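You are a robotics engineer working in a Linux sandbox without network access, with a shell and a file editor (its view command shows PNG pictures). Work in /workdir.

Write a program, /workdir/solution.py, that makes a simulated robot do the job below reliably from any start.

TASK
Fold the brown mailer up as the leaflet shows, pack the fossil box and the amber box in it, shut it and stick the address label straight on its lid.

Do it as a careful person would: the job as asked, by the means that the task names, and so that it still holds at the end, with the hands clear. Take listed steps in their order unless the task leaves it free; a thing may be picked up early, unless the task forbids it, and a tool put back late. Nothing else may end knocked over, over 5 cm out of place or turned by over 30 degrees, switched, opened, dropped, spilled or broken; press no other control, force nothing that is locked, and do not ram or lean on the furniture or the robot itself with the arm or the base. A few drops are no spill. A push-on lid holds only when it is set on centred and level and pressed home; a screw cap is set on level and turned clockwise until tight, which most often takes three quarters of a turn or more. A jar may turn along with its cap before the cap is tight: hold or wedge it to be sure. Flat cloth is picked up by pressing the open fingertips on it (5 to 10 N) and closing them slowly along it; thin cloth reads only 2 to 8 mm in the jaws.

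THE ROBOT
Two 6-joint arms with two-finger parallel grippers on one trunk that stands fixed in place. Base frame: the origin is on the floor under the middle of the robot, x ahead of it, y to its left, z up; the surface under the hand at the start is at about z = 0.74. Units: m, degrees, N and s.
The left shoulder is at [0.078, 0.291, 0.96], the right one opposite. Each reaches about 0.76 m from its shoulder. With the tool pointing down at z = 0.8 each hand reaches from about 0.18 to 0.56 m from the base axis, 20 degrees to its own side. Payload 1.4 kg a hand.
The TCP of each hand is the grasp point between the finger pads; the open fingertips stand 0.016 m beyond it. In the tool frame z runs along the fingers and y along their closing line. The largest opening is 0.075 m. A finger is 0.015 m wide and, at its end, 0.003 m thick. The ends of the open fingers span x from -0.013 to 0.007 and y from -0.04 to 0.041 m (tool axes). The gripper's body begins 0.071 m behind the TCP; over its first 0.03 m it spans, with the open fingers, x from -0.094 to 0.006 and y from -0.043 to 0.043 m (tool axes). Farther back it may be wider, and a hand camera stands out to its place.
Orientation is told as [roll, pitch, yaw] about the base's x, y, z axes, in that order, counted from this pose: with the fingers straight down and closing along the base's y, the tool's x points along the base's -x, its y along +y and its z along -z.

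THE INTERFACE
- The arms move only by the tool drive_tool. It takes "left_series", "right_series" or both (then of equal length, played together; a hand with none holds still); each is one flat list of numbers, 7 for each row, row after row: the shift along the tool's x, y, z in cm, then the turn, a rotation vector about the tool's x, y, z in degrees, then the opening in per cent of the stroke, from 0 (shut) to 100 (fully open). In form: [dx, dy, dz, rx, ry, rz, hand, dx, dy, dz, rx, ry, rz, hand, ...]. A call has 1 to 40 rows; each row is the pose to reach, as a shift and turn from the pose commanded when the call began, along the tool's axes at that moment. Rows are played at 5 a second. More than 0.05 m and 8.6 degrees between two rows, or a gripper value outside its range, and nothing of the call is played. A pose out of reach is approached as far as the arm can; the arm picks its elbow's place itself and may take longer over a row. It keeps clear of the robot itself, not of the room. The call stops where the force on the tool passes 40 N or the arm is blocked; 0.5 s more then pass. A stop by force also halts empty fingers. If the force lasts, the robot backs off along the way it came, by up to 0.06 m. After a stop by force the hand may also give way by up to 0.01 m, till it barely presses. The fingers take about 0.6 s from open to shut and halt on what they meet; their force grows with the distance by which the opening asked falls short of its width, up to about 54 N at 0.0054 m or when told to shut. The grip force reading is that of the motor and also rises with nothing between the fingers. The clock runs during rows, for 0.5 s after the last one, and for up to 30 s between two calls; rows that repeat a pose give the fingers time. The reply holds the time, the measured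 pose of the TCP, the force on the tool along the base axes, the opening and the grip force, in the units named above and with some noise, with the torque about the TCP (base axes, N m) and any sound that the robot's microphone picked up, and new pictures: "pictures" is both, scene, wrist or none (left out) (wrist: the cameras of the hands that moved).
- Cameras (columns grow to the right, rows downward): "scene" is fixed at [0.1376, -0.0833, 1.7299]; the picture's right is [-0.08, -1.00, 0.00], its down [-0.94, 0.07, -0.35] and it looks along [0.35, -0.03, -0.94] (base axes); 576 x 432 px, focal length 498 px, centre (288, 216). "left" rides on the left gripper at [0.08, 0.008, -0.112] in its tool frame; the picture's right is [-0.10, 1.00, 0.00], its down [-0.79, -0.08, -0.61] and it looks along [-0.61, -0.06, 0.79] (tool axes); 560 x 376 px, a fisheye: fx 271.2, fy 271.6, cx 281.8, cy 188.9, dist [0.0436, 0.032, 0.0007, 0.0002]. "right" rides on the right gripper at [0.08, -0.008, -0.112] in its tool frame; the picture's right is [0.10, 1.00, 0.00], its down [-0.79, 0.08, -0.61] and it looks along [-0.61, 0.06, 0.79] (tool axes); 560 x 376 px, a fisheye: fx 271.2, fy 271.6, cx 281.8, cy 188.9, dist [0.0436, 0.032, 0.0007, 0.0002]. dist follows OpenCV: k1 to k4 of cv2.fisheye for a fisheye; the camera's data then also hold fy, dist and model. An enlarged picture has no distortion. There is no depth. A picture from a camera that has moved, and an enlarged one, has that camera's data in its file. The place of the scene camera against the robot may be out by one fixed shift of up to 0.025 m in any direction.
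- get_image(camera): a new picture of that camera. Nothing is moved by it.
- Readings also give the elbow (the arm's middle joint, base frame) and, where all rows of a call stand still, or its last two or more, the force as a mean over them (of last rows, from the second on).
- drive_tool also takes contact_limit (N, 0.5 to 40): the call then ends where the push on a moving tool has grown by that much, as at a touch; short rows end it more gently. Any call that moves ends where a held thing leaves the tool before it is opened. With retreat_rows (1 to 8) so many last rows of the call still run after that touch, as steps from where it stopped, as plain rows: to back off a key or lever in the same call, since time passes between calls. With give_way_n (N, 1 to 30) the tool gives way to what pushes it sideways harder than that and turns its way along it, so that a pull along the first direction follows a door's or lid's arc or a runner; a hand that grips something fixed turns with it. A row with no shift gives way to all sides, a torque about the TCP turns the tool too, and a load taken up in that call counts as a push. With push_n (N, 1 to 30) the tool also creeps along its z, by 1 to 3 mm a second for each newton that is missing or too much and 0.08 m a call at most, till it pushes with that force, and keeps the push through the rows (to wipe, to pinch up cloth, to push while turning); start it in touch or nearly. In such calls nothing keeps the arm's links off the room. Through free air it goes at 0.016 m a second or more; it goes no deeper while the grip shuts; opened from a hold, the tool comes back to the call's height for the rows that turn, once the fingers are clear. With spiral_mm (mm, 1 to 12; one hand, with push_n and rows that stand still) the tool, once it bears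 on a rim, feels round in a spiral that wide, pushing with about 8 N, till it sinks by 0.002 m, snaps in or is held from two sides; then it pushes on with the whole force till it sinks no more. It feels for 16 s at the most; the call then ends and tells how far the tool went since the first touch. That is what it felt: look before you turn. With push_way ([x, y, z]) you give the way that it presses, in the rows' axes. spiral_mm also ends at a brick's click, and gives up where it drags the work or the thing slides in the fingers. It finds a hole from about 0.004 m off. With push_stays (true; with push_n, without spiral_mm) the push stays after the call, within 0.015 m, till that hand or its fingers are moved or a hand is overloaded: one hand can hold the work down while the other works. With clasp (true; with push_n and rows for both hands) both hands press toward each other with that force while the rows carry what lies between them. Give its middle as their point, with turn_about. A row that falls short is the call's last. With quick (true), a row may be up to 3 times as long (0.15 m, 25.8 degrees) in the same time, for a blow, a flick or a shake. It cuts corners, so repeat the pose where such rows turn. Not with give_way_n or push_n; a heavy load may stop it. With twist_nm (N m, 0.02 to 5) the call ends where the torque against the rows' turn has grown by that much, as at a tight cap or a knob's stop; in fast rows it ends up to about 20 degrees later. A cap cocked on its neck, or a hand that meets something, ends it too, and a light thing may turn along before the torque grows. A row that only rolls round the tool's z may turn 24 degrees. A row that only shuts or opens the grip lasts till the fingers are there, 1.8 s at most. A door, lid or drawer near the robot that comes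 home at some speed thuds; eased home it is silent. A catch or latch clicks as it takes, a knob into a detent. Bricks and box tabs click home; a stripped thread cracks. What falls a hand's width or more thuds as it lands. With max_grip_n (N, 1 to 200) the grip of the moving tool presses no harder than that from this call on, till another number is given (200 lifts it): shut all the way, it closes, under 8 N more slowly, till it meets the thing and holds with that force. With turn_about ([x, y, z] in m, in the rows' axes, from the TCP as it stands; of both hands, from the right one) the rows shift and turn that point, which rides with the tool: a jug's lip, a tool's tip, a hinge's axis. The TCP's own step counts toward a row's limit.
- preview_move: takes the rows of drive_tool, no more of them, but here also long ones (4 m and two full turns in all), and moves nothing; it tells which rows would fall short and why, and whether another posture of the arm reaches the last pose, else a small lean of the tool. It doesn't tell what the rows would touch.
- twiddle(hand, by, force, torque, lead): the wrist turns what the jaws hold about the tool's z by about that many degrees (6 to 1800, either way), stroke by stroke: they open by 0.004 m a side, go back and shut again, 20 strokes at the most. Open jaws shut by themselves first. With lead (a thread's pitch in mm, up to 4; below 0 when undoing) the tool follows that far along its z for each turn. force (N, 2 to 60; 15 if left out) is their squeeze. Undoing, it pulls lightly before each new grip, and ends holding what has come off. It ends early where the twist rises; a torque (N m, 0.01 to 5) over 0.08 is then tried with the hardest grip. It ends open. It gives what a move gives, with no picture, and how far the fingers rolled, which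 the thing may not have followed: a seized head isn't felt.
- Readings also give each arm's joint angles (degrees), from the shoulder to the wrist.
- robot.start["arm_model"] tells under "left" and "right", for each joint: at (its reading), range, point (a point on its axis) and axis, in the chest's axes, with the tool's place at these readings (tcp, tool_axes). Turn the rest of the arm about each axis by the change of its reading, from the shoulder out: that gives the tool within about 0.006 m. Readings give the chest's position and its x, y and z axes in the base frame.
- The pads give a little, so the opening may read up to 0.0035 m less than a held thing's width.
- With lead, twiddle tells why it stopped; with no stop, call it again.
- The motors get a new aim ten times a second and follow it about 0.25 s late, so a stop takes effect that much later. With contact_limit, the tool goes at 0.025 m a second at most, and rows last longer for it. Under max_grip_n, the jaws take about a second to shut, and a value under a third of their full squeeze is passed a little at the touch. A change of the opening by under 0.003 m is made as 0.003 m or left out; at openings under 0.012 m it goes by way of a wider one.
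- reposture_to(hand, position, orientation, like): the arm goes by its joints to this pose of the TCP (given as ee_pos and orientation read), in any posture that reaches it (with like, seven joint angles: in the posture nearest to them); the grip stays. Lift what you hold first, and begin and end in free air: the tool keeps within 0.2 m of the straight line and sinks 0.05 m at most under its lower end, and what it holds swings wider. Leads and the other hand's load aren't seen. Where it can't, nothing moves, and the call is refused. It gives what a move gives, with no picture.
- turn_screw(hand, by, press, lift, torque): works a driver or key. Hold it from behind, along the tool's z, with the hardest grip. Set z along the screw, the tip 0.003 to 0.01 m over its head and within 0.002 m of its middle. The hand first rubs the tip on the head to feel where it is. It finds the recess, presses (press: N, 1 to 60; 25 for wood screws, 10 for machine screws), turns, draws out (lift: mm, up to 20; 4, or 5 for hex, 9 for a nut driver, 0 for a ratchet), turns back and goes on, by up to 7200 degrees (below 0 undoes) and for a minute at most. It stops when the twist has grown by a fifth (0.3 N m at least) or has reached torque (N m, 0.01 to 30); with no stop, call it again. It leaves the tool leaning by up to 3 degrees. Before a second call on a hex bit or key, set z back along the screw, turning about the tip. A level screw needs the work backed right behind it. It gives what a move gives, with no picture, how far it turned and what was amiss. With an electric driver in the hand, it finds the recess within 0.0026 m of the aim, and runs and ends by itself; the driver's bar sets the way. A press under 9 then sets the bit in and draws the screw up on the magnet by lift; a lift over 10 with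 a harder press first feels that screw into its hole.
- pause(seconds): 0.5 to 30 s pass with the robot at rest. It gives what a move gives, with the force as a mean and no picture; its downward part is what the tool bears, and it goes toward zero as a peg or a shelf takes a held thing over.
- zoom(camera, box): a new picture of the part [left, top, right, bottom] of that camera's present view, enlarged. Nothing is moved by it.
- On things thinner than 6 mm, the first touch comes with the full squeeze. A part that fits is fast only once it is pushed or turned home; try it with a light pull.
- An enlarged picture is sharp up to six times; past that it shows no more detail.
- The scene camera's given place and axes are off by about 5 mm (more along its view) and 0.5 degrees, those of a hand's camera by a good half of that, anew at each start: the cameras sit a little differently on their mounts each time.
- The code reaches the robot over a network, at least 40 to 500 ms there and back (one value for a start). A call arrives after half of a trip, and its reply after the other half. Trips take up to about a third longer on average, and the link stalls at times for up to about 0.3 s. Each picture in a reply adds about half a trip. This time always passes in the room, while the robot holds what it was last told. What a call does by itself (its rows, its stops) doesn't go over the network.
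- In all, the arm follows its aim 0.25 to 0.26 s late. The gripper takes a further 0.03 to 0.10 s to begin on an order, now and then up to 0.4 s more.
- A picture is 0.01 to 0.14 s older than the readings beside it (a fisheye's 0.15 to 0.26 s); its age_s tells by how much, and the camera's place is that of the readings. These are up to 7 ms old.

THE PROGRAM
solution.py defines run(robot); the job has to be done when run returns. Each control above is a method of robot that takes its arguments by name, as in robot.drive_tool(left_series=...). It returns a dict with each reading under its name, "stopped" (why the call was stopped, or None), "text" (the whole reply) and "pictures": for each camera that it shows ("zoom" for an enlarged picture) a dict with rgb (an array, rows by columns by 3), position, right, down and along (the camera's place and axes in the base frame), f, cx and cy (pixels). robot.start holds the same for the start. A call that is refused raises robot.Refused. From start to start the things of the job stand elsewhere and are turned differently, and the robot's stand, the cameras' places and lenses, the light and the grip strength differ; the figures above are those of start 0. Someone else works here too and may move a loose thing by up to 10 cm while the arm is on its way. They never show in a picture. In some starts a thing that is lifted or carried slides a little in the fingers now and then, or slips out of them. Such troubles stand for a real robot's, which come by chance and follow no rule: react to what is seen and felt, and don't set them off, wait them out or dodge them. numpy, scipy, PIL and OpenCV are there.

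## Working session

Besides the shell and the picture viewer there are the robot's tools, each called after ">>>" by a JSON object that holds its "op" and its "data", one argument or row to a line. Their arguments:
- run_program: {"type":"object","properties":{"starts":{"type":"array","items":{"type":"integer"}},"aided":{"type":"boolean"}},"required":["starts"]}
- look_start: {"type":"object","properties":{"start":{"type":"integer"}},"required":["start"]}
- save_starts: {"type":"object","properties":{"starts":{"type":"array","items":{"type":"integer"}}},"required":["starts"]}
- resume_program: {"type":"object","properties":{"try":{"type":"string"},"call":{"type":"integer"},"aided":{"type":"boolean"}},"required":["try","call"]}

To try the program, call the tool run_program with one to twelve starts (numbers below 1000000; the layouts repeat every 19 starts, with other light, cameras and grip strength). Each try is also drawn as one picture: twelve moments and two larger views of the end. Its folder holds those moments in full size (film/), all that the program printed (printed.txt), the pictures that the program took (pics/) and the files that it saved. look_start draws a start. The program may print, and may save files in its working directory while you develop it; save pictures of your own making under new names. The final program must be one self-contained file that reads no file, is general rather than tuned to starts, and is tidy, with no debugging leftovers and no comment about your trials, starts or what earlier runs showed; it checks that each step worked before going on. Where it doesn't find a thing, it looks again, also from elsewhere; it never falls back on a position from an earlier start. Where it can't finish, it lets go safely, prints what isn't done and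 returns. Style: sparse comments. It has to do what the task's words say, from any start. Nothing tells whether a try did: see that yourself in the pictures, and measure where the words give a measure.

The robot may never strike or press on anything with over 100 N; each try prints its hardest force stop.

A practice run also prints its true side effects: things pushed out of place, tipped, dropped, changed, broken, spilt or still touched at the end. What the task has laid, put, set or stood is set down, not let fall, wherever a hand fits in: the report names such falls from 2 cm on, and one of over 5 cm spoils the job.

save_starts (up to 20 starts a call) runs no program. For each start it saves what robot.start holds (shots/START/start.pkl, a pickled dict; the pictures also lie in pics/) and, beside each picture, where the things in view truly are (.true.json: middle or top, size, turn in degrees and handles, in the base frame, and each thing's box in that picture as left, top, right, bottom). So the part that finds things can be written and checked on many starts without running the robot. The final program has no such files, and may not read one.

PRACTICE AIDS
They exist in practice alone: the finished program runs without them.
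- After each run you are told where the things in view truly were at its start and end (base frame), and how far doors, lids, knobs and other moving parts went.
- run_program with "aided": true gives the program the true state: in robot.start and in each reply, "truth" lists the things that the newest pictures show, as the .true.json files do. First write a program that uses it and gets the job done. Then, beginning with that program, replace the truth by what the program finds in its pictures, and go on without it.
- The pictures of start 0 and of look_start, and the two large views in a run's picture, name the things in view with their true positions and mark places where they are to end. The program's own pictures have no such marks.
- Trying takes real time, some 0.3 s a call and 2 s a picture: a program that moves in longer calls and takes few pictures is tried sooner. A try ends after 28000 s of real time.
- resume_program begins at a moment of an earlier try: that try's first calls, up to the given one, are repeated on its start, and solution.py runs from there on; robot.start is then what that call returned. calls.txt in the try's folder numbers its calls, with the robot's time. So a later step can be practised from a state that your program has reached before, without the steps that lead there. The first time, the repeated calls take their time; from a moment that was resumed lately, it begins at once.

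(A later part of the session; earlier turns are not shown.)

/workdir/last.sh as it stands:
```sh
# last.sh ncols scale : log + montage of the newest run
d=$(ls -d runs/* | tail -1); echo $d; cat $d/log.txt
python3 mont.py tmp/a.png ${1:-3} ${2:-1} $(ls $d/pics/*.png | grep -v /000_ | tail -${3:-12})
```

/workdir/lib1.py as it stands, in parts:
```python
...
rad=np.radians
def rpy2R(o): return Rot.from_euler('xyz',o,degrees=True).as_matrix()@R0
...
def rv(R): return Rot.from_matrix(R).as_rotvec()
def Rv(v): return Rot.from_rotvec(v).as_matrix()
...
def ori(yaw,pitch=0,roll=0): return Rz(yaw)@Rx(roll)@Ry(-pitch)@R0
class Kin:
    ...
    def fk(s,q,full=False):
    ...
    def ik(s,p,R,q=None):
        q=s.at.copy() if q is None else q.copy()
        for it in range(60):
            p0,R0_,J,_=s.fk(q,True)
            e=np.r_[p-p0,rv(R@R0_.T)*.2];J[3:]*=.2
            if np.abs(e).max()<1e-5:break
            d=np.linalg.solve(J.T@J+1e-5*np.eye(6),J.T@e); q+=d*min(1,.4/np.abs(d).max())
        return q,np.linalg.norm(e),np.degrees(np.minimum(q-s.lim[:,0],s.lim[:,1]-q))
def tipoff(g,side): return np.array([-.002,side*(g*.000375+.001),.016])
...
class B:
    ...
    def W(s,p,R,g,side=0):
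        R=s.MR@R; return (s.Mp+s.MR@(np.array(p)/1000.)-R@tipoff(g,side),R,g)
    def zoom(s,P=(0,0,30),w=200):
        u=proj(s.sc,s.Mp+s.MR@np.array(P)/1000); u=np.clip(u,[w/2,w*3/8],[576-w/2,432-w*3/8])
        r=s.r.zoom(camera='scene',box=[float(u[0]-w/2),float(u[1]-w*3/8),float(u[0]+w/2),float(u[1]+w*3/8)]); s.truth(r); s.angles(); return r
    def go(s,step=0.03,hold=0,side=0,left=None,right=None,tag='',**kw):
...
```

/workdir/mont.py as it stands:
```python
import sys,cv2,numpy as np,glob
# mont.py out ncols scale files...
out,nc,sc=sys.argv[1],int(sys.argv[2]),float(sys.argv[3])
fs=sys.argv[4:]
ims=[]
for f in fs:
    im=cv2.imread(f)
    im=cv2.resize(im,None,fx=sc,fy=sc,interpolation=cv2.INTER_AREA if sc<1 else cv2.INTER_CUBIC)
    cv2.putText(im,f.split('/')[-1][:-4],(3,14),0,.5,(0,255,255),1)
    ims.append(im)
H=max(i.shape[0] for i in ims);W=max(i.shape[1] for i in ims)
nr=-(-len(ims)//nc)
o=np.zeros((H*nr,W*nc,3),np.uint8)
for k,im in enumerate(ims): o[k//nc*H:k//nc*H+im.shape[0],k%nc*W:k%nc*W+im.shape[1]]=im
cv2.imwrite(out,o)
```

View /workdir/tmp/a.png

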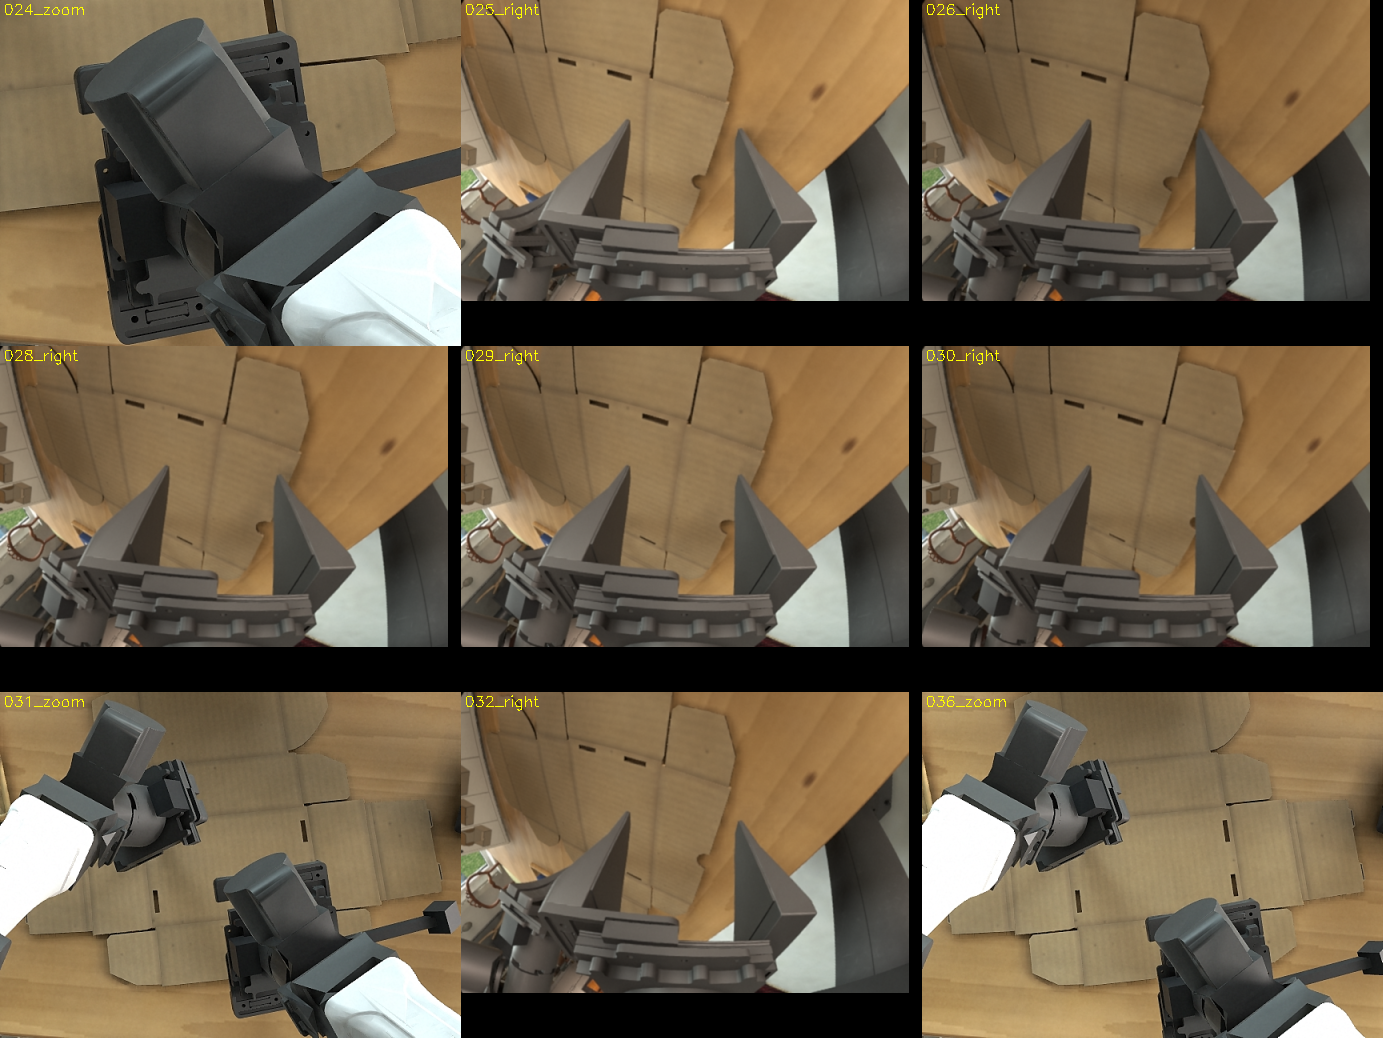

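```bash
cd /workdir; cat lib1.py > solution.py; cat >> solution.py <<'E'
def run(robot):
    b=B(robot); W=b.W
    RL=ori(-80,35); RR=ori(90,10,-25)
    b.go(left=W([20,200,180],ori(-30,10),0),right=W([-130,-120,150],ori(45,0),100))
    b.go(left=W([30,60,60],RL,0),right=W([-135,-50,50],RR,100,1))
    b.go(left=W([30,60,-12],RL,0),right=W([-125,-50,-1],RR,100,1),step=.01,side=1)
    for x in(-118,-112,-106,-100): b.go(right=W([x,-50,2],RR,100,1),step=.003,side=1)
    robot.zoom(camera='right',box=[280,120,420,214])
    for a in(10,20,30,45):
        b.go(right=W([-52-46*np.cos(rad(a)),-50,6+50*np.sin(rad(a))],RR,100,1),step=.003,side=1,pictures='wrist')
    b.go(right=W([-130,-50,30],RR,100,1),step=.01,side=1,pictures='wrist')
    robot.pause(seconds=10); b.zoom()
E
```

```text
(no output)
```

>>> {"op": "run_program", "data": {
  "starts": [18],
  "aided": true
}}

```text
start 18: the program ran to its end; ended at 30 s after 15 calls; force stops 0; side effects: swap box is still touched; picture: runs/008_start18/film.png
truly, at the start (base frame, m): brown mailer middle [0.463, -0.018, 0.741], turned -79.0 degrees; fossil box middle [0.625, 0.304, 0.753], turned -72.0 degrees; brown mailer inside top [0.467, -0.017, 0.743], turned -79.0 degrees; amber box middle [0.534, 0.275, 0.753], turned -72.0 degrees; address label middle [0.51, -0.305, 0.815], turned -104.0 degrees; brown mailer front wall middle [0.381, -0.034, 0.741], turned to 0.0 degrees (shut 90.0, open 0.0); brown mailer right front ear middle [0.402, -0.138, 0.741], turned to -0.0 degrees (shut 90.0, open 0.0); brown mailer left front ear middle [0.362, 0.071, 0.741], turned to -0.0 degrees (shut 90.0, open 0.0); brown mailer right outer wall middle [0.484, -0.132, 0.741], turned to -0.0 degrees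 (shut 90.0, open 0.0); brown mailer right wall top middle [0.49, -0.164, 0.741], turned to 0.0 degrees (shut 90.0, open 0.0); brown mailer right inner wall middle [0.497, -0.196, 0.741], turned to 0.0 degrees (shut 90.0, open 0.0); brown mailer left outer wall middle [0.441, 0.095, 0.741], turned to -0.0 degrees (shut 90.0, open 0.0); brown mailer left wall top middle [0.435, 0.128, 0.741], turned to 0.0 degrees (shut 90.0, open 0.0); brown mailer back wall middle [0.545, -0.002, 0.741], turned to -0.0 degrees (shut 90.0, open 0.0); brown mailer right back ear middle [0.563, -0.107, 0.741], turned to 0.0 degrees (shut 90.0, open 0.0); brown mailer left inner wall middle [0.429, 0.159, 0.741], turned to 0.0 degrees (shut 90.0, open 0.0)
truly, at the end (base frame, m): brown mailer middle [0.466, -0.021, 0.741], turned -79.0 degrees; fossil box middle [0.625, 0.304, 0.753], turned -72.0 degrees; brown mailer inside top [0.47, -0.02, 0.743], turned -79.0 degrees; amber box middle [0.534, 0.275, 0.753], turned -72.0 degrees; address label middle [0.51, -0.305, 0.815], turned -104.0 degrees; brown mailer left outer wall middle [0.445, 0.093, 0.742], turned to 0.0 degrees (shut 90.0, open 0.0); brown mailer left back ear middle [0.527, 0.099, 0.742], turned to 0.0 degrees (shut 90.0, open 0.0); brown mailer right front ear middle [0.405, -0.141, 0.742], turned to 0.0 degrees (shut 90.0, open 0.0); brown mailer left wall top middle [0.438, 0.125, 0.742], turned to -0.0 degrees (shut 90.0, open 0.0); brown mailer front wall middle [0.384, -0.036, 0.742], turned to 0.0 degrees (shut 90.0, open 0.0); brown mailer back wall middle [0.548, -0.005, 0.741], turned to 0.0 degrees (shut 90.0, open 0.0); brown mailer left inner wall middle [0.432, 0.157, 0.742], turned to -0.0 degrees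 (shut 90.0, open 0.0); brown mailer left front ear middle [0.366, 0.068, 0.742], turned to 0.0 degrees (shut 90.0, open 0.0); brown mailer right outer wall middle [0.487, -0.134, 0.742], turned to -0.0 degrees (shut 90.0, open 0.0); brown mailer left lid wing middle [0.611, 0.104, 0.742], turned to 0.0 degrees (shut 90.0, open 0.0); brown mailer right wall top middle [0.494, -0.167, 0.742], turned to 0.0 degrees (shut 90.0, open 0.0)
truly, parts that move: brown mailer front wall turns from 90 (shut) to 0 (open) degrees: 0 at the start, 0 to 0 on the way, 0 at the end; brown mailer right front ear turns from 90 (shut) to 0 (open) degrees: -0 at the start, -0 to -0 on the way, 0 at the end; brown mailer left front ear turns from 90 (shut) to 0 (open) degrees: -0 at the start, -0 to -0 on the way, 0 at the end; brown mailer right outer wall turns from 90 (shut) to 0 (open) degrees: -0 at the start, -0 to -0 on the way, -0 at the end; brown mailer right wall top turns from 90 (shut) to 0 (open) degrees: 0 at the start, 0 to 0 on the way, 0 at the end; brown mailer right inner wall turns from 90 (shut) to 0 (open) degrees: 0 at the start, 0 to 0 on the way, 0 at the end; brown mailer left outer wall turns from 90 (shut) to 0 (open) degrees: -0 at the start, -0 to -0 on the way, 0 at the end; brown mailer left wall top turns from 90 (shut) to 0 (open) degrees: 0 at the start, 0 to 0 on the way, -0 at the end
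```

```bash
cd /workdir; bash last.sh 3 .8 9
```

```text
runs/008_start18
 l t 3.0 cmd [ 20. 200. 180.] tip [ 19.1 198.4 182.5] rot [-0.6 -0.2 -0.2] F [-1.8  1.2 -1.5] w 0.0 
 r t 3.0 cmd [-130. -120.  150.] tip [-129.1 -116.9  154.8] rot [ 0.5 -0.8 -0.1] F [-0.1  0.2  0.9] w 0.0751 
 l t 5.2 cmd [30. 60. 60.] tip [33.3 62.2 65.4] rot [ 0.2 -0.5  1. ] F [ 1.5 -0.7  0.4] w 0.0 
 r t 5.2 cmd [-100.1  -50.    66.3] tip [-98.4 -50.5  67.6] rot [ 0.1  0.  -0.7] F [2.  1.  0.2] w 0.0751 
 l t 7.5 cmd [ 31.   60.2 -12. ] tip [38.9 57.  11.1] rot [-0.9 -1.2  0.7] F [-2.4  2.3  6.3] w 0.0 
 r t 7.5 cmd [-125.  -50.   -1.] tip [-125.8  -49.1    4.2] rot [-0.2 -0.1 -0.3] F [-3.5 -0.1  7.2] w 0.0751 
 r t 8.6 cmd [-118.  -50.    2.] tip [-122.3  -50.4    4.4] rot [-0.5  0.3 -0.3] F [-3.  -0.   3.6] w 0.0751 
 r t 9.6 cmd [-112.  -50.    2.] tip [-122.   -50.8    4.2] rot [-0.6  1.2 -0.3] F [-4.4  0.1  4.5] w 0.0751 
 r t 10.8 cmd [-106.  -50.    2.] tip [-120.7  -51.5    3.7] rot [-0.9  2.2 -0.2] F [-4.8 -0.2  5.4] w 0.0751 
 r t 11.7 cmd [-100.  -50.    2.] tip [-120.2  -51.5    3.5] rot [-0.9  3.1 -0.3] F [-7.4 -0.2  6.1] w 0.0751 
 r t 13.4 cmd [-97.3 -50.   14.7] tip [-104.8  -49.8   11. ] rot [-0.2  1.  -0.1] F [ 0.  -0.3  0.9] w 0.0751 
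   t 13.4 [0.466, -0.021, 0.741] -79.0 0 {}
 r t 14.6 cmd [-95.2 -50.   23.1] tip [-101.8  -50.3   15.1] rot [-0.3  1.1 -0.1] F [-0.5 -0.  -1.1] w 0.0751 
   t 14.6 [0.466, -0.021, 0.741] -79.0 0 {}
 r t 15.8 cmd [-91.8 -50.   31. ] tip [-97.2 -49.   23. ] rot [-0.3  0.9 -0.1] F [-0.   0.5 -0.2] w 0.0751 
   t 15.8 [0.466, -0.021, 0.741] -79.0 0 {}
 r t 17.4 cmd [-84.5 -50.   41.4] tip [-89.6 -50.4  34.4] rot [-0.5  0.9 -0.2] F [ 0.3  0.4 -0.7] w 0.0751 
   t 17.4 [0.466, -0.021, 0.741] -79.0 0 {}
 r t 19.0 cmd [-130.  -50.   30.] tip [-130.5  -51.9   27. ] rot [-0.4  0.9  0.2] F [ 1.5  0.5 -0.3] w 0.0751 
   t 19.0 [0.466, -0.021, 0.741] -79.0 0 {}
   t 19.0 [0.466, -0.021, 0.741] -79.0 0 {}
```

View /workdir/tmp/a.png

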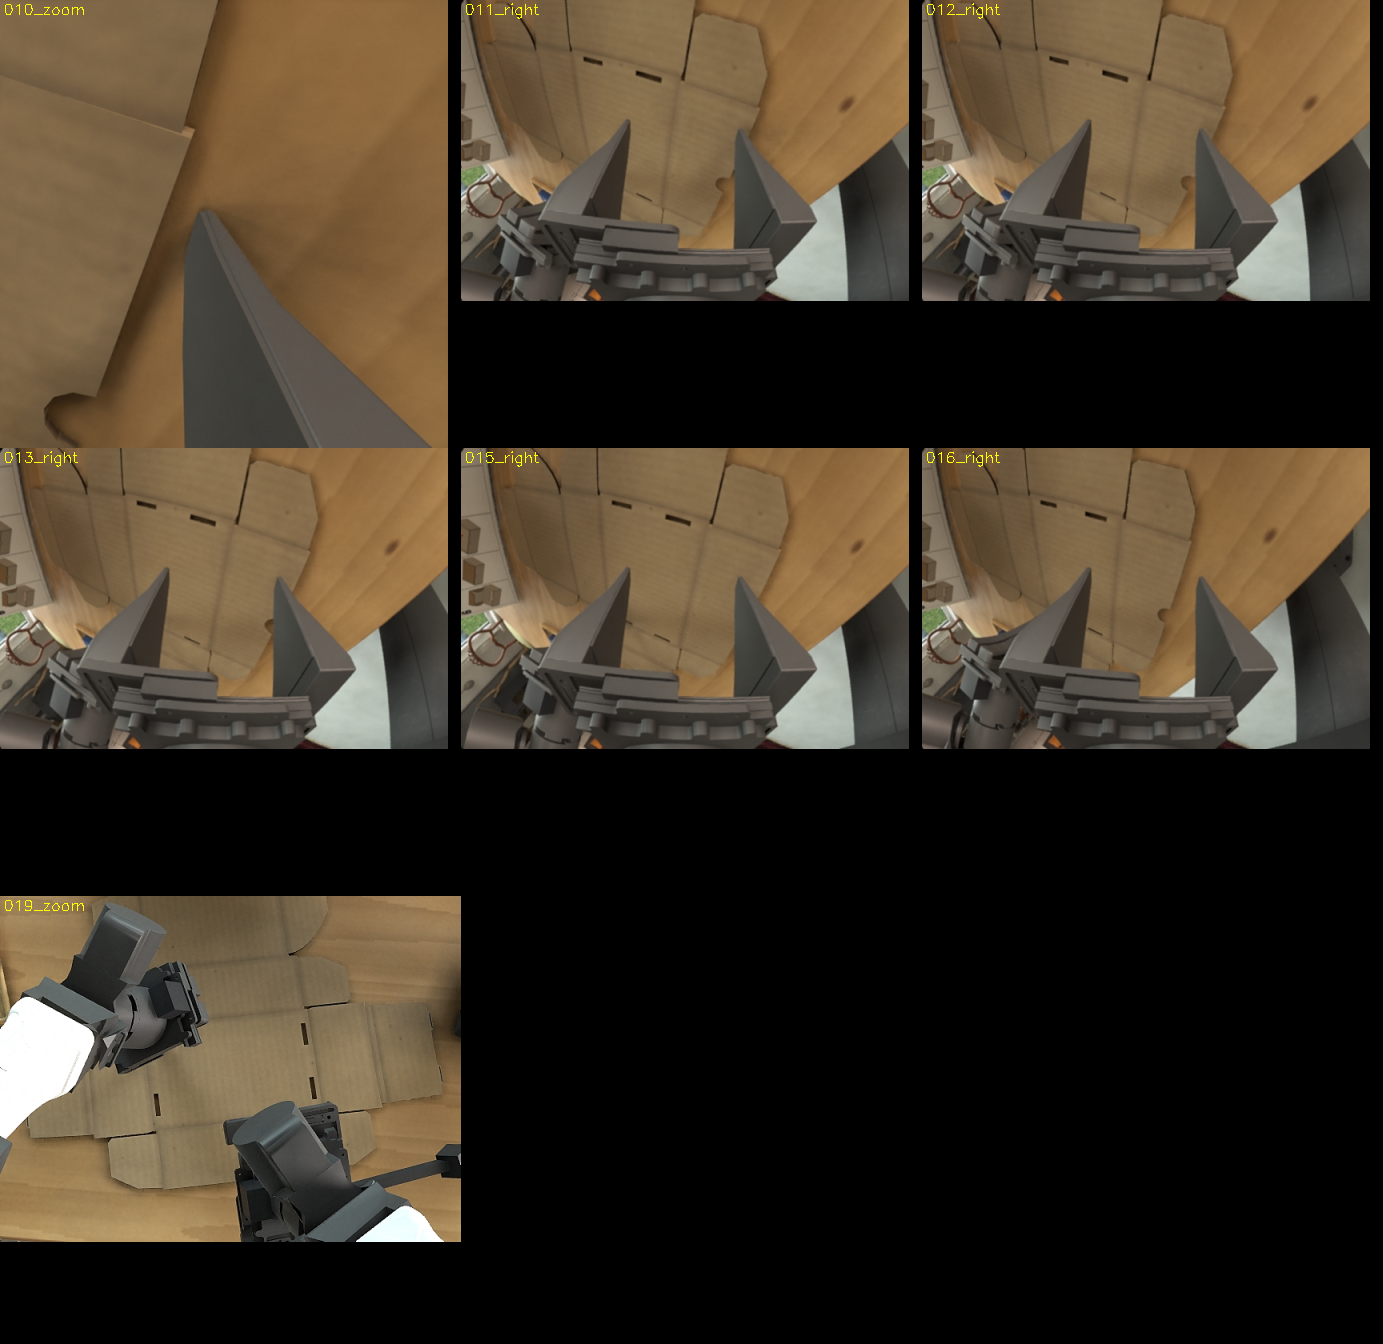

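```bash
cd /workdir
cat lib1.py > solution.py; cat >> solution.py <<'E'
def run(robot):
    b=B(robot); W=b.W; rng=np.random.default_rng(int(b.Mp[0]*1e4)); rec=[]
    park={'left':(np.array([.33,.36,.93]),ori(0),100),'right':(np.array([.33,-.3,.95]),ori(0),100)}
    b.go(**park)
    def qof(h): return rad(np.array(b.last[h+'_joint angles'])[[0,1,3,4,5,6]])
    def mv(h,T,pic):
        q0=qof(h); c0=b.cmd[h]
        r=b.go(**{h:T},**({'pictures':'wrist'} if pic else {}),hold=int(pic))
        rec.append(dict(h=h,c0=c0,cmd=b.cmd[h],r={k:v for k,v in r.items()}))
        return 'out of reach' not in r['text']
    for h,sg in(('left',1),('right',-1)):
        n=0
        while n<22:
            R=ori(-sg*rng.uniform(-30,110),rng.uniform(-10,40),rng.uniform(-35,35))
            tip=np.array([np.clip(b.Mp[0]+rng.uniform(-.08,.1),.32,.52),b.Mp[1]+sg*rng.uniform(-.05,.13),rng.uniform(.79,.84)])
            p=tip-R@tipoff(0,0)
            q,e,m=b.K[h].ik(p,R,qof(h))
            if e>1e-4 or m.min()<8 or q[2]<.4 or (p-R[:,2]*.15)[0]<.27: continue
            n+=1
            if not mv(h,(p,R,rng.choice([0,100])),True): break
            d=rng.normal(size=3); d*=.02/np.linalg.norm(d)
            if not mv(h,(p+d,R,b.g[h]),False): break
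        b.go(**{h:(b.cmd[h][0]+[0,0,.1],b.cmd[h][1],100)}); b.go(**{h:park[h]})
    pickle.dump(dict(rec=rec,start=robot.start),open('cal.pkl','wb'))
E
```

```text
(no output)
```

>>> {"op": "run_program", "data": {
  "starts": [15,3,18],
  "aided": true
}}

```text
start 15: the program ran to its end; ended at 174 s after 93 calls; force stops 0; side effects: none; picture: runs/009_start15/film.png
truly, at the start (base frame, m): brown mailer middle [0.359, -0.015, 0.741], turned -81.0 degrees; fossil box middle [0.484, 0.263, 0.753], turned -87.0 degrees; brown mailer inside top [0.363, -0.015, 0.743], turned -81.0 degrees; amber box middle [0.388, 0.258, 0.753], turned -87.0 degrees; address label middle [0.444, -0.408, 0.815], turned -64.0 degrees; brown mailer right front ear middle [0.295, -0.133, 0.741], turned to -0.0 degrees (shut 90.0, open 0.0); brown mailer left inner wall middle [0.33, 0.163, 0.741], turned to 0.0 degrees (shut 90.0, open 0.0); brown mailer right outer wall middle [0.378, -0.129, 0.741], turned to -0.0 degrees (shut 90.0, open 0.0); brown mailer left wall top middle [0.335, 0.131, 0.741], turned to 0.0 degrees (shut 90.0, open 0.0); brown mailer right wall top middle [0.383, -0.162, 0.741], turned to 0.0 degrees (shut 90.0, open 0.0); brown mailer left outer wall middle [0.341, 0.099, 0.741], turned to -0.0 degrees (shut 90.0, open 0.0); brown mailer front wall middle [0.277, -0.028, 0.741], turned to 0.0 degrees (shut 90.0, open 0.0); brown mailer right inner wall middle [0.388, -0.194, 0.741], turned to 0.0 degrees (shut 90.0, open 0.0); swap tray middle [0.436, 0.26, 0.746], turned -87.0 degrees; brown mailer left back ear middle [0.423, 0.103, 0.741], turned to 0.0 degrees (shut 90.0, open 0.0); brown mailer right back ear middle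 [0.457, -0.107, 0.741], turned to 0.0 degrees (shut 90.0, open 0.0)
truly, at the end (base frame, m): brown mailer middle [0.359, -0.015, 0.741], turned -81.0 degrees; fossil box middle [0.484, 0.263, 0.753], turned -87.0 degrees; brown mailer inside top [0.363, -0.015, 0.743], turned -81.0 degrees; amber box middle [0.388, 0.258, 0.753], turned -87.0 degrees; address label middle [0.444, -0.408, 0.815], turned -64.0 degrees; swap tray middle [0.436, 0.26, 0.746], turned -87.0 degrees; brown mailer right inner wall middle [0.388, -0.194, 0.741], turned to 0.0 degrees (shut 90.0, open 0.0); label feeder middle [0.485, -0.388, 0.777], turned -64.0 degrees; brown mailer right wall top middle [0.383, -0.162, 0.741], turned to 0.0 degrees (shut 90.0, open 0.0); brown mailer right front ear middle [0.295, -0.133, 0.741], turned to -0.0 degrees (shut 90.0, open 0.0); brown mailer left inner wall middle [0.33, 0.163, 0.741], turned to 0.0 degrees (shut 90.0, open 0.0); brown mailer right outer wall middle [0.378, -0.129, 0.741], turned to -0.0 degrees (shut 90.0, open 0.0); brown mailer left wall top middle [0.335, 0.131, 0.741], turned to 0.0 degrees (shut 90.0, open 0.0); brown mailer right back ear middle [0.457, -0.107, 0.741], turned to 0.0 degrees (shut 90.0, open 0.0); brown mailer left outer wall middle [0.341, 0.099, 0.741], turned to -0.0 degrees (shut 90.0, open 0.0); brown mailer left back ear middle [0.423, 0.103, 0.741], turned to 0.0 degrees (shut 90.0, open 0.0)
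truly, parts that move: brown mailer right front ear turns from 90 (shut) to 0 (open) degrees: -0 at the start, -0 to -0 on the way, -0 at the end; brown mailer left inner wall turns from 90 (shut) to 0 (open) degrees: 0 at the start, 0 to 0 on the way, 0 at the end; brown mailer right outer wall turns from 90 (shut) to 0 (open) degrees: -0 at the start, -0 to -0 on the way, -0 at the end; brown mailer left wall top turns from 90 (shut) to 0 (open) degrees: 0 at the start, 0 to 0 on the way, 0 at the end; brown mailer right wall top turns from 90 (shut) to 0 (open) degrees: 0 at the start, 0 to 0 on the way, 0 at the end; brown mailer left outer wall turns from 90 (shut) to 0 (open) degrees: -0 at the start, -0 to -0 on the way, -0 at the end; brown mailer front wall turns from 90 (shut) to 0 (open) degrees: 0 at the start, 0 to 0 on the way, 0 at the end; brown mailer right inner wall turns from 90 (shut) to 0 (open) degrees: 0 at the start, 0 to 0 on the way, 0 at the end

start 3: the program ran to its end; ended at 162 s after 93 calls; force stops 0; side effects: none; picture: runs/009_start3/film.png
truly, at the start (base frame, m): brown mailer middle [0.395, -0.011, 0.741], turned -62.0 degrees; fossil box middle [0.474, 0.287, 0.753], turned 103.0 degrees; brown mailer inside top [0.399, -0.009, 0.743], turned -62.0 degrees; amber box middle [0.568, 0.308, 0.753], turned 103.0 degrees; address label middle [0.524, -0.32, 0.815], turned -125.0 degrees; brown mailer right front ear middle [0.372, -0.143, 0.741], turned to -0.0 degrees (shut 90.0, open 0.0); brown mailer front wall middle [0.322, -0.05, 0.741], turned to 0.0 degrees (shut 90.0, open 0.0); brown mailer right outer wall middle [0.449, -0.113, 0.741], turned to -0.0 degrees (shut 90.0, open 0.0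); brown mailer right wall top middle [0.464, -0.142, 0.741], turned to 0.0 degrees (shut 90.0, open 0.0); brown mailer left front ear middle [0.273, 0.044, 0.741], turned to -0.0 degrees (shut 90.0, open 0.0); brown mailer right inner wall middle [0.48, -0.171, 0.741], turned to 0.0 degrees (shut 90.0, open 0.0); brown mailer left outer wall middle [0.341, 0.091, 0.741], turned to -0.0 degrees (shut 90.0, open 0.0); brown mailer right back ear middle [0.517, -0.067, 0.741], turned to 0.0 degrees (shut 90.0, open 0.0); brown mailer back wall middle [0.469, 0.028, 0.741], turned to -0.0 degrees (shut 90.0, open 0.0); brown mailer left wall top middle [0.326, 0.12, 0.741], turned to 0.0 degrees (shut 90.0, open 0.0); brown mailer left back ear middle [0.418, 0.121, 0.741], turned to 0.0 degrees (shut 90.0, open 0.0)
truly, at the end (base frame, m): brown mailer middle [0.395, -0.011, 0.741], turned -62.0 degrees; fossil box middle [0.474, 0.287, 0.753], turned 103.0 degrees; brown mailer inside top [0.399, -0.009, 0.743], turned -62.0 degrees; amber box middle [0.568, 0.308, 0.753], turned 103.0 degrees; address label middle [0.524, -0.32, 0.815], turned -125.0 degrees; brown mailer right front ear middle [0.372, -0.143, 0.741], turned to -0.0 degrees (shut 90.0, open 0.0); swap tray middle [0.521, 0.297, 0.746], turned 103.0 degrees; brown mailer left inner wall middle [0.311, 0.149, 0.741], turned to 0.0 degrees (shut 90.0, open 0.0); brown mailer right inner wall middle [0.48, -0.171, 0.741], turned to 0.0 degrees (shut 90.0, open 0.0); brown mailer right wall top middle [0.464, -0.142, 0.741], turned to 0.0 degrees (shut 90.0, open 0.0); label feeder middle [0.561, -0.347, 0.777], turned -125.0 degrees; brown mailer right outer wall middle [0.449, -0.113, 0.741], turned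 to -0.0 degrees (shut 90.0, open 0.0); brown mailer left wall top middle [0.326, 0.12, 0.741], turned to 0.0 degrees (shut 90.0, open 0.0); brown mailer left back ear middle [0.418, 0.121, 0.741], turned to 0.0 degrees (shut 90.0, open 0.0); brown mailer front wall middle [0.322, -0.05, 0.741], turned to 0.0 degrees (shut 90.0, open 0.0); brown mailer left lid wing middle [0.497, 0.151, 0.741], turned to 0.0 degrees (shut 90.0, open 0.0)
truly, parts that move: brown mailer right front ear turns from 90 (shut) to 0 (open) degrees: -0 at the start, -0 to -0 on the way, -0 at the end; brown mailer front wall turns from 90 (shut) to 0 (open) degrees: 0 at the start, 0 to 0 on the way, 0 at the end; brown mailer right outer wall turns from 90 (shut) to 0 (open) degrees: -0 at the start, -0 to -0 on the way, -0 at the end; brown mailer right wall top turns from 90 (shut) to 0 (open) degrees: 0 at the start, 0 to 0 on the way, 0 at the end; brown mailer left front ear turns from 90 (shut) to 0 (open) degrees: -0 at the start, -0 to -0 on the way, -0 at the end; brown mailer right inner wall turns from 90 (shut) to 0 (open) degrees: 0 at the start, 0 to 0 on the way, 0 at the end; brown mailer left outer wall turns from 90 (shut) to 0 (open) degrees: -0 at the start, -0 to -0 on the way, -0 at the end; brown mailer right back ear turns from 90 (shut) to 0 (open) degrees: 0 at the start, 0 to 0 on the way, 0 at the end

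start 18: the program ran to its end; ended at 158 s after 93 calls; force stops 0; side effects: none; picture: runs/009_start18/film.png
truly, at the start (base frame, m): brown mailer middle [0.463, -0.018, 0.741], turned -79.0 degrees; fossil box middle [0.625, 0.304, 0.753], turned -72.0 degrees; brown mailer inside top [0.467, -0.017, 0.743], turned -79.0 degrees; amber box middle [0.534, 0.275, 0.753], turned -72.0 degrees; address label middle [0.51, -0.305, 0.815], turned -104.0 degrees; brown mailer front wall middle [0.381, -0.034, 0.741], turned to 0.0 degrees (shut 90.0, open 0.0); brown mailer right front ear middle [0.402, -0.138, 0.741], turned to -0.0 degrees (shut 90.0, open 0.0); brown mailer left front ear middle [0.362, 0.071, 0.741], turned to -0.0 degrees (shut 90.0, open 0.0); brown mailer right outer wall middle [0.484, -0.132, 0.741], turned to -0.0 degrees (shut 90.0, open 0.0); brown mailer right wall top middle [0.49, -0.164, 0.741], turned to 0.0 degrees (shut 90.0, open 0.0); brown mailer right inner wall middle [0.497, -0.196, 0.741], turned to 0.0 degrees (shut 90.0, open 0.0); brown mailer left outer wall middle [0.441, 0.095, 0.741], turned to -0.0 degrees (shut 90.0, open 0.0); brown mailer left wall top middle [0.435, 0.128, 0.741], turned to 0.0 degrees (shut 90.0, open 0.0); brown mailer back wall middle [0.545, -0.002, 0.741], turned to -0.0 degrees (shut 90.0, open 0.0); brown mailer right back ear middle [0.563, -0.107, 0.741], turned to 0.0 degrees (shut 90.0, open 0.0); brown mailer left inner wall middle [0.429, 0.159, 0.741], turned to 0.0 degrees (shut 90.0, open 0.0)
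truly, at the end (base frame, m): brown mailer middle [0.463, -0.018, 0.741], turned -79.0 degrees; fossil box middle [0.625, 0.304, 0.753], turned -72.0 degrees; brown mailer inside top [0.467, -0.017, 0.743], turned -79.0 degrees; amber box middle [0.534, 0.275, 0.753], turned -72.0 degrees; address label middle [0.51, -0.305, 0.815], turned -104.0 degrees; brown mailer right front ear middle [0.402, -0.138, 0.741], turned to -0.0 degrees (shut 90.0, open 0.0); brown mailer right inner wall middle [0.497, -0.196, 0.741], turned to 0.0 degrees (shut 90.0, open 0.0); label feeder middle [0.554, -0.316, 0.777], turned -104.0 degrees; brown mailer left inner wall middle [0.429, 0.159, 0.741], turned to 0.0 degrees (shut 90.0, open 0.0); brown mailer right wall top middle [0.49, -0.164, 0.741], turned to 0.0 degrees (shut 90.0, open 0.0); brown mailer right outer wall middle [0.484, -0.132, 0.741], turned to -0.0 degrees (shut 90.0, open 0.0); brown mailer left wall top middle [0.435, 0.128, 0.741], turned to 0.0 degrees (shut 90.0, open 0.0); swap tray middle [0.58, 0.29, 0.746], turned -72.0 degrees; brown mailer front wall middle [0.381, -0.034, 0.741], turned to 0.0 degrees (shut 90.0, open 0.0); brown mailer left outer wall middle [0.441, 0.095, 0.741], turned to -0.0 degrees (shut 90.0, open 0.0); brown mailer left front ear middle [0.362, 0.071, 0.741], turned to -0.0 degrees (shut 90.0, open 0.0)
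truly, parts that move: brown mailer front wall turns from 90 (shut) to 0 (open) degrees: 0 at the start, 0 to 0 on the way, 0 at the end; brown mailer right front ear turns from 90 (shut) to 0 (open) degrees: -0 at the start, -0 to -0 on the way, -0 at the end; brown mailer left front ear turns from 90 (shut) to 0 (open) degrees: -0 at the start, -0 to -0 on the way, -0 at the end; brown mailer right outer wall turns from 90 (shut) to 0 (open) degrees: -0 at the start, -0 to -0 on the way, -0 at the end; brown mailer right wall top turns from 90 (shut) to 0 (open) degrees: 0 at the start, 0 to 0 on the way, 0 at the end; brown mailer right inner wall turns from 90 (shut) to 0 (open) degrees: 0 at the start, 0 to 0 on the way, 0 at the end; brown mailer left outer wall turns from 90 (shut) to 0 (open) degrees: -0 at the start, -0 to -0 on the way, -0 at the end; brown mailer left wall top turns from 90 (shut) to 0 (open) degrees: 0 at the start, 0 to 0 on the way, 0 at the end
```

```bash
cd /workdir; for d in $(ls -d runs/* | tail -3); do echo $d; grep -c . $d/log.txt; grep TEXT $d/log.txt | head -3; ls -la $d/cal.pkl; done
```

```text
runs/009_start15
138
-rw-r--r-- 1 agent agent 30280116 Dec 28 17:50 runs/009_start15/cal.pkl
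runs/009_start18
138
-rw-r--r-- 1 agent agent 30280957 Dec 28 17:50 runs/009_start18/cal.pkl
runs/009_start3
138
-rw-r--r-- 1 agent agent 30281535 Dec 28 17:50 runs/009_start3/cal.pkl
```

```bash
cd /workdir; cat > tmp/fric.py <<'E'
import sys; sys.path.insert(0,'.')
from lib1 import *
import glob
for f in sorted(glob.glob('runs/009*/cal.pkl')):
    D=pickle.load(open(f,'rb'))
    for h in('left','right'):
        K=Kin(D['start']['arm_model'][h]); E=[];S=[];FK=[];T=[];Q=[]
        for x in D['rec']:
            if x['h']!=h: continue
            r=x['r'];qm=rad(np.array(r[h+'_joint angles'])[[0,1,3,4,5,6]])
            p,R=np.array(r[h+'_ee_pos']),rpy2R(r[h+'_orientation'])
            FK.append(np.r_[(K.fk(qm)[0]-p)*1000,np.degrees(rv(K.fk(qm)[1]@R.T))])
            q2=K.ik(p,R,qm)[0]; qc=K.ik(*x['cmd'],qm)[0]
            p0,Ra=x['c0'];p1,Rb=x['cmd']; w=rv(Rb.T@Ra); t=min(1,.02/np.linalg.norm(p0-p1))
            qp=K.ik(p1+(p0-p1)*t,Rb@Rv(w*t),qm)[0]
            E.append(np.degrees(qc-q2));S.append(np.degrees(qc-qp));Q.append(np.degrees(q2))
            J=K.fk(q2,True)[2]; T.append(J.T@np.r_[r[h+'_force'],r[h+'_moment']])
        E,S,FK,T,Q=map(np.array,(E,S,FK,T,Q))
        print(f,h,'fk err',FK.mean(0).round(2),FK.std(0).round(2))
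        for j in range(6):
            a=S[:,j]>1.;c=S[:,j]<-1.
            print('  j',j,'+: %.2f %.2f (%d)  -: %.2f %.2f (%d)'%(E[a,j].mean(),E[a,j].std(),a.sum(),E[c,j].mean(),E[c,j].std(),c.sum()),'K',np.polyfit(rad(E[:,j]),T[:,j],1).round(2))
print(D['start']['arm_model'])
E
python3 tmp/fric.py 2>&1 | grep -v Warn
```

```text
runs/009_start15/cal.pkl left fk err [ 0.   -0.01  0.1   0.   -0.01  0.  ] [0.24 0.21 0.23 0.04 0.04 0.05]
  j 0 +: 0.40 0.14 (15)  -: -0.31 0.11 (11) K [-1.94 -0.05]
  j 1 +: 0.80 0.44 (23)  -: -0.81 0.13 (16) K [4.26 0.04]
  j 2 +: 0.31 0.51 (18)  -: -0.80 0.68 (21) K [-24.53  -0.05]
  j 3 +: 0.58 0.35 (23)  -: -0.38 0.32 (17) K [17.35 -0.  ]
  j 4 +: 0.41 0.30 (13)  -: -0.41 0.19 (9) K [1.83 0.01]
  j 5 +: 0.58 0.13 (18)  -: -0.41 0.25 (15) K [-1.76  0.02]
runs/009_start15/cal.pkl right fk err [-0.04  0.09 -0.01 -0.    0.01  0.01] [0.23 0.26 0.21 0.04 0.05 0.05]
  j 0 +: 0.32 0.17 (14)  -: -0.25 0.18 (15) K [-14.82  -0.02]
  j 1 +: 0.68 0.33 (18)  -: -0.84 0.23 (17) K [5.14 0.08]
  j 2 +: 0.53 0.31 (13)  -: -0.56 0.43 (22) K [-25.53   0.03]
  j 3 +: 0.43 0.40 (26)  -: -0.45 0.23 (12) K [10.39  0.03]
  j 4 +: 0.39 0.15 (13)  -: -0.44 0.17 (9) K [2.47 0.  ]
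  j 5 +: 0.54 0.24 (16)  -: -0.46 0.20 (15) K [-1.95  0.  ]
runs/009_start18/cal.pkl left fk err [-0.01  0.02  0.06 -0.01 -0.    0.01] [0.22 0.26 0.31 0.05 0.06 0.05]
  j 0 +: 0.25 0.12 (15)  -: -0.36 0.10 (16) K [-16.37  -0.04]
  j 1 +: 0.89 0.36 (16)  -: -1.07 0.27 (15) K [5.18 0.1 ]
  j 2 +: 0.33 0.40 (19)  -: -0.82 0.34 (17) K [-34.34  -0.14]
  j 3 +: 0.55 0.26 (20)  -: -0.45 0.34 (20) K [24.89 -0.06]
  j 4 +: 0.43 0.14 (11)  -: -0.54 0.09 (12) K [-0.22 -0.  ]
  j 5 +: 0.48 0.13 (14)  -: -0.58 0.16 (20) K [-1.89 -0.  ]
runs/009_start18/cal.pkl right fk err [-0.11 -0.04 -0.09  0.01  0.01  0.  ] [0.27 0.26 0.26 0.04 0.05 0.04]
  j 0 +: 0.27 0.13 (15)  -: -0.30 0.13 (16) K [-23.9    0.03]
  j 1 +: 0.72 0.29 (20)  -: -1.06 0.51 (22) K [4.71 0.08]
  j 2 +: 0.65 0.49 (19)  -: -0.50 0.61 (21) K [-22.98   0.04]
  j 3 +: 0.56 0.44 (23)  -: -0.66 0.54 (16) K [13.82  0.02]
  j 4 +: 0.39 0.17 (11)  -: -0.50 0.22 (11) K [ 2.72 -0.01]
  j 5 +: 0.33 0.16 (17)  -: -0.54 0.22 (15) K [-1.35  0.01]
runs/009_start3/cal.pkl left fk err [-0.09 -0.03  0.06 -0.01  0.   -0.01] [0.25 0.23 0.25 0.04 0.05 0.04]
  j 0 +: 0.21 0.10 (14)  -: -0.25 0.09 (21) K [-25.3   -0.01]
  j 1 +: 0.89 0.24 (21)  -: -0.97 0.23 (14) K [ 5.19 -0.08]
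  j 2 +: 0.52 0.29 (18)  -: -0.83 0.41 (21) K [-27.72  -0.07]
  j 3 +: 0.50 0.32 (21)  -: -0.43 0.26 (18) K [8.88 0.05]
  j 4 +: 0.40 0.15 (9)  -: -0.33 0.13 (13) K [ 4.34 -0.  ]
  j 5 +: 0.45 0.15 (16)  -: -0.37 0.13 (20) K [-2.4   0.01]
runs/009_start3/cal.pkl right fk err [-0.02  0.07  0.07 -0.   -0.01  0.  ] [0.25 0.25 0.3  0.06 0.05 0.05]
  j 0 +: 0.20 0.10 (16)  -: -0.28 0.08 (11) K [-25.32  -0.02]
  j 1 +: 0.82 0.29 (19)  -: -0.97 0.25 (19) K [9.21 0.02]
  j 2 +: 0.51 0.17 (24)  -: -0.75 0.44 (16) K [-40.53   0.  ]
  j 3 +: 0.49 0.26 (20)  -: -0.44 0.21 (19) K [30.56  0.01]
  j 4 +: 0.47 0.21 (13)  -: -0.58 0.10 (10) K [0.43 0.01]
  j 5 +: 0.31 0.14 (20)  -: -0.39 0.12 (17) K [-4.27  0.01]
{'left': {'at': [-40.19, 23.92, 0.0, 80.53, 74.86, 90.7, -40.01], 'range': [[-148.0, 173.0], [-88.0, 118.0], [0.0, 0.0], [2.0, 175.0], [-88.0, 88.0], [2.0, 178.0], [-118.0, 118.0]], 'point': [[0.06, 0.3, -0.0409], [0.0753, 0.3129, 0.0], [0.0753, 0.3129, 0.0], [0.1571, 0.3819, 0.2413], [0.3497, 0.5447, 0.2383], [0.3806, 0.5708, 0.1648], [0.3505, 0.5459, 0.129]], 'axis': [[0.0, 0.0, -1.0], [-0.6453, 0.764, 0.0], [0.0, 0.0, 0.0], [-0.6453, 0.764, 0.0], [-0.6453, 0.764, 0.0], [0.7639, 0.6452, 0.0121], [-0.0014, -0.0171, 0.9999]], 'slides': [False, False, False, False, False, False, False], 'tcp': [0.3066, 0.548, -0.002], 'tool_axes': [[-1.0, -0.0032, -0.0014], [-0.0032, 0.9999, 0.0171], [0.0014, 0.0171, -0.9999]]}, 'right': {'at': [32.12, 17.59, 0.0, 81.55, 80.67, 89.42, 31.87], 'range': [[-148.0, 173.0], [-88.0, 118.0], [0.0, 0.0], [2.0, 175.0], [-88.0, 88.0], [2.0, 178.0], [-118.0, 118.0]], 'point': [[0.06, -0.3, -0.0409], [0.0769, -0.2893, 0.0], [0.0769, -0.2893, 0.0], [0.1445, -0.2469, 0.2517], [0.3574, -0.1132, 0.272], [0.3911, -0.0921, 0.1981], [0.3575, -0.1128, 0.1627]], 'axis':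 [[0.0, 0.0, 1.0], [-0.5317, 0.8469, 0.0], [0.0, 0.0, 0.0], [-0.5317, 0.8469, 0.0], [-0.5317, 0.8469, 0.0], [-0.8469, -0.5317, -0.0032], [-0.0027, 0.0103, -0.9999]], 'slides': [False, False, False, False, False, False, False], 'tcp': [0.3132, -0.1116, 0.0318], 'tool_axes': [[-1.0, -0.0045, 0.0026], [-0.0044, 0.9999, 0.0103], [-0.0027, 0.0103, -0.9999]]}}
```

```bash
cd /workdir; cat > tmp/chroma.py <<'E'
import pickle,numpy as np,cv2
ims=[]
for f,k in(('runs/009_start15/cal.pkl',4),('runs/009_start3/cal.pkl',50),('runs/009_start18/cal.pkl',10)):
    x=pickle.load(open(f,'rb'))['rec'][k]; ims.append(x['r']['pictures'][x['h']]['rgb'])
for i in(1,9,4):
    ims.append(pickle.load(open(f'shots/{i}/start.pkl','rb'))['pictures']['scene']['rgb'][56:,:560])
rows=[]
for im in ims:
    L=np.log(cv2.GaussianBlur(im.astype('f4'),(0,0),.8)+4)
    a=L[...,0]-L[...,2]; b=L[...,0]-L[...,1]
    g=lambda v,lo,hi:np.repeat(np.clip((v-lo)/(hi-lo)*255,0,255).astype('u1')[...,None],3,2)
    rows.append(np.hstack([im[:,:,::-1],g(a,.3,1.2),g(b,.1,.5)]))
cv2.imwrite('tmp/a.png',cv2.resize(np.vstack(rows),None,fx=.75,fy=.75,interpolation=cv2.INTER_AREA))
E
python3 tmp/chroma.py
```

```text
(no output)
```

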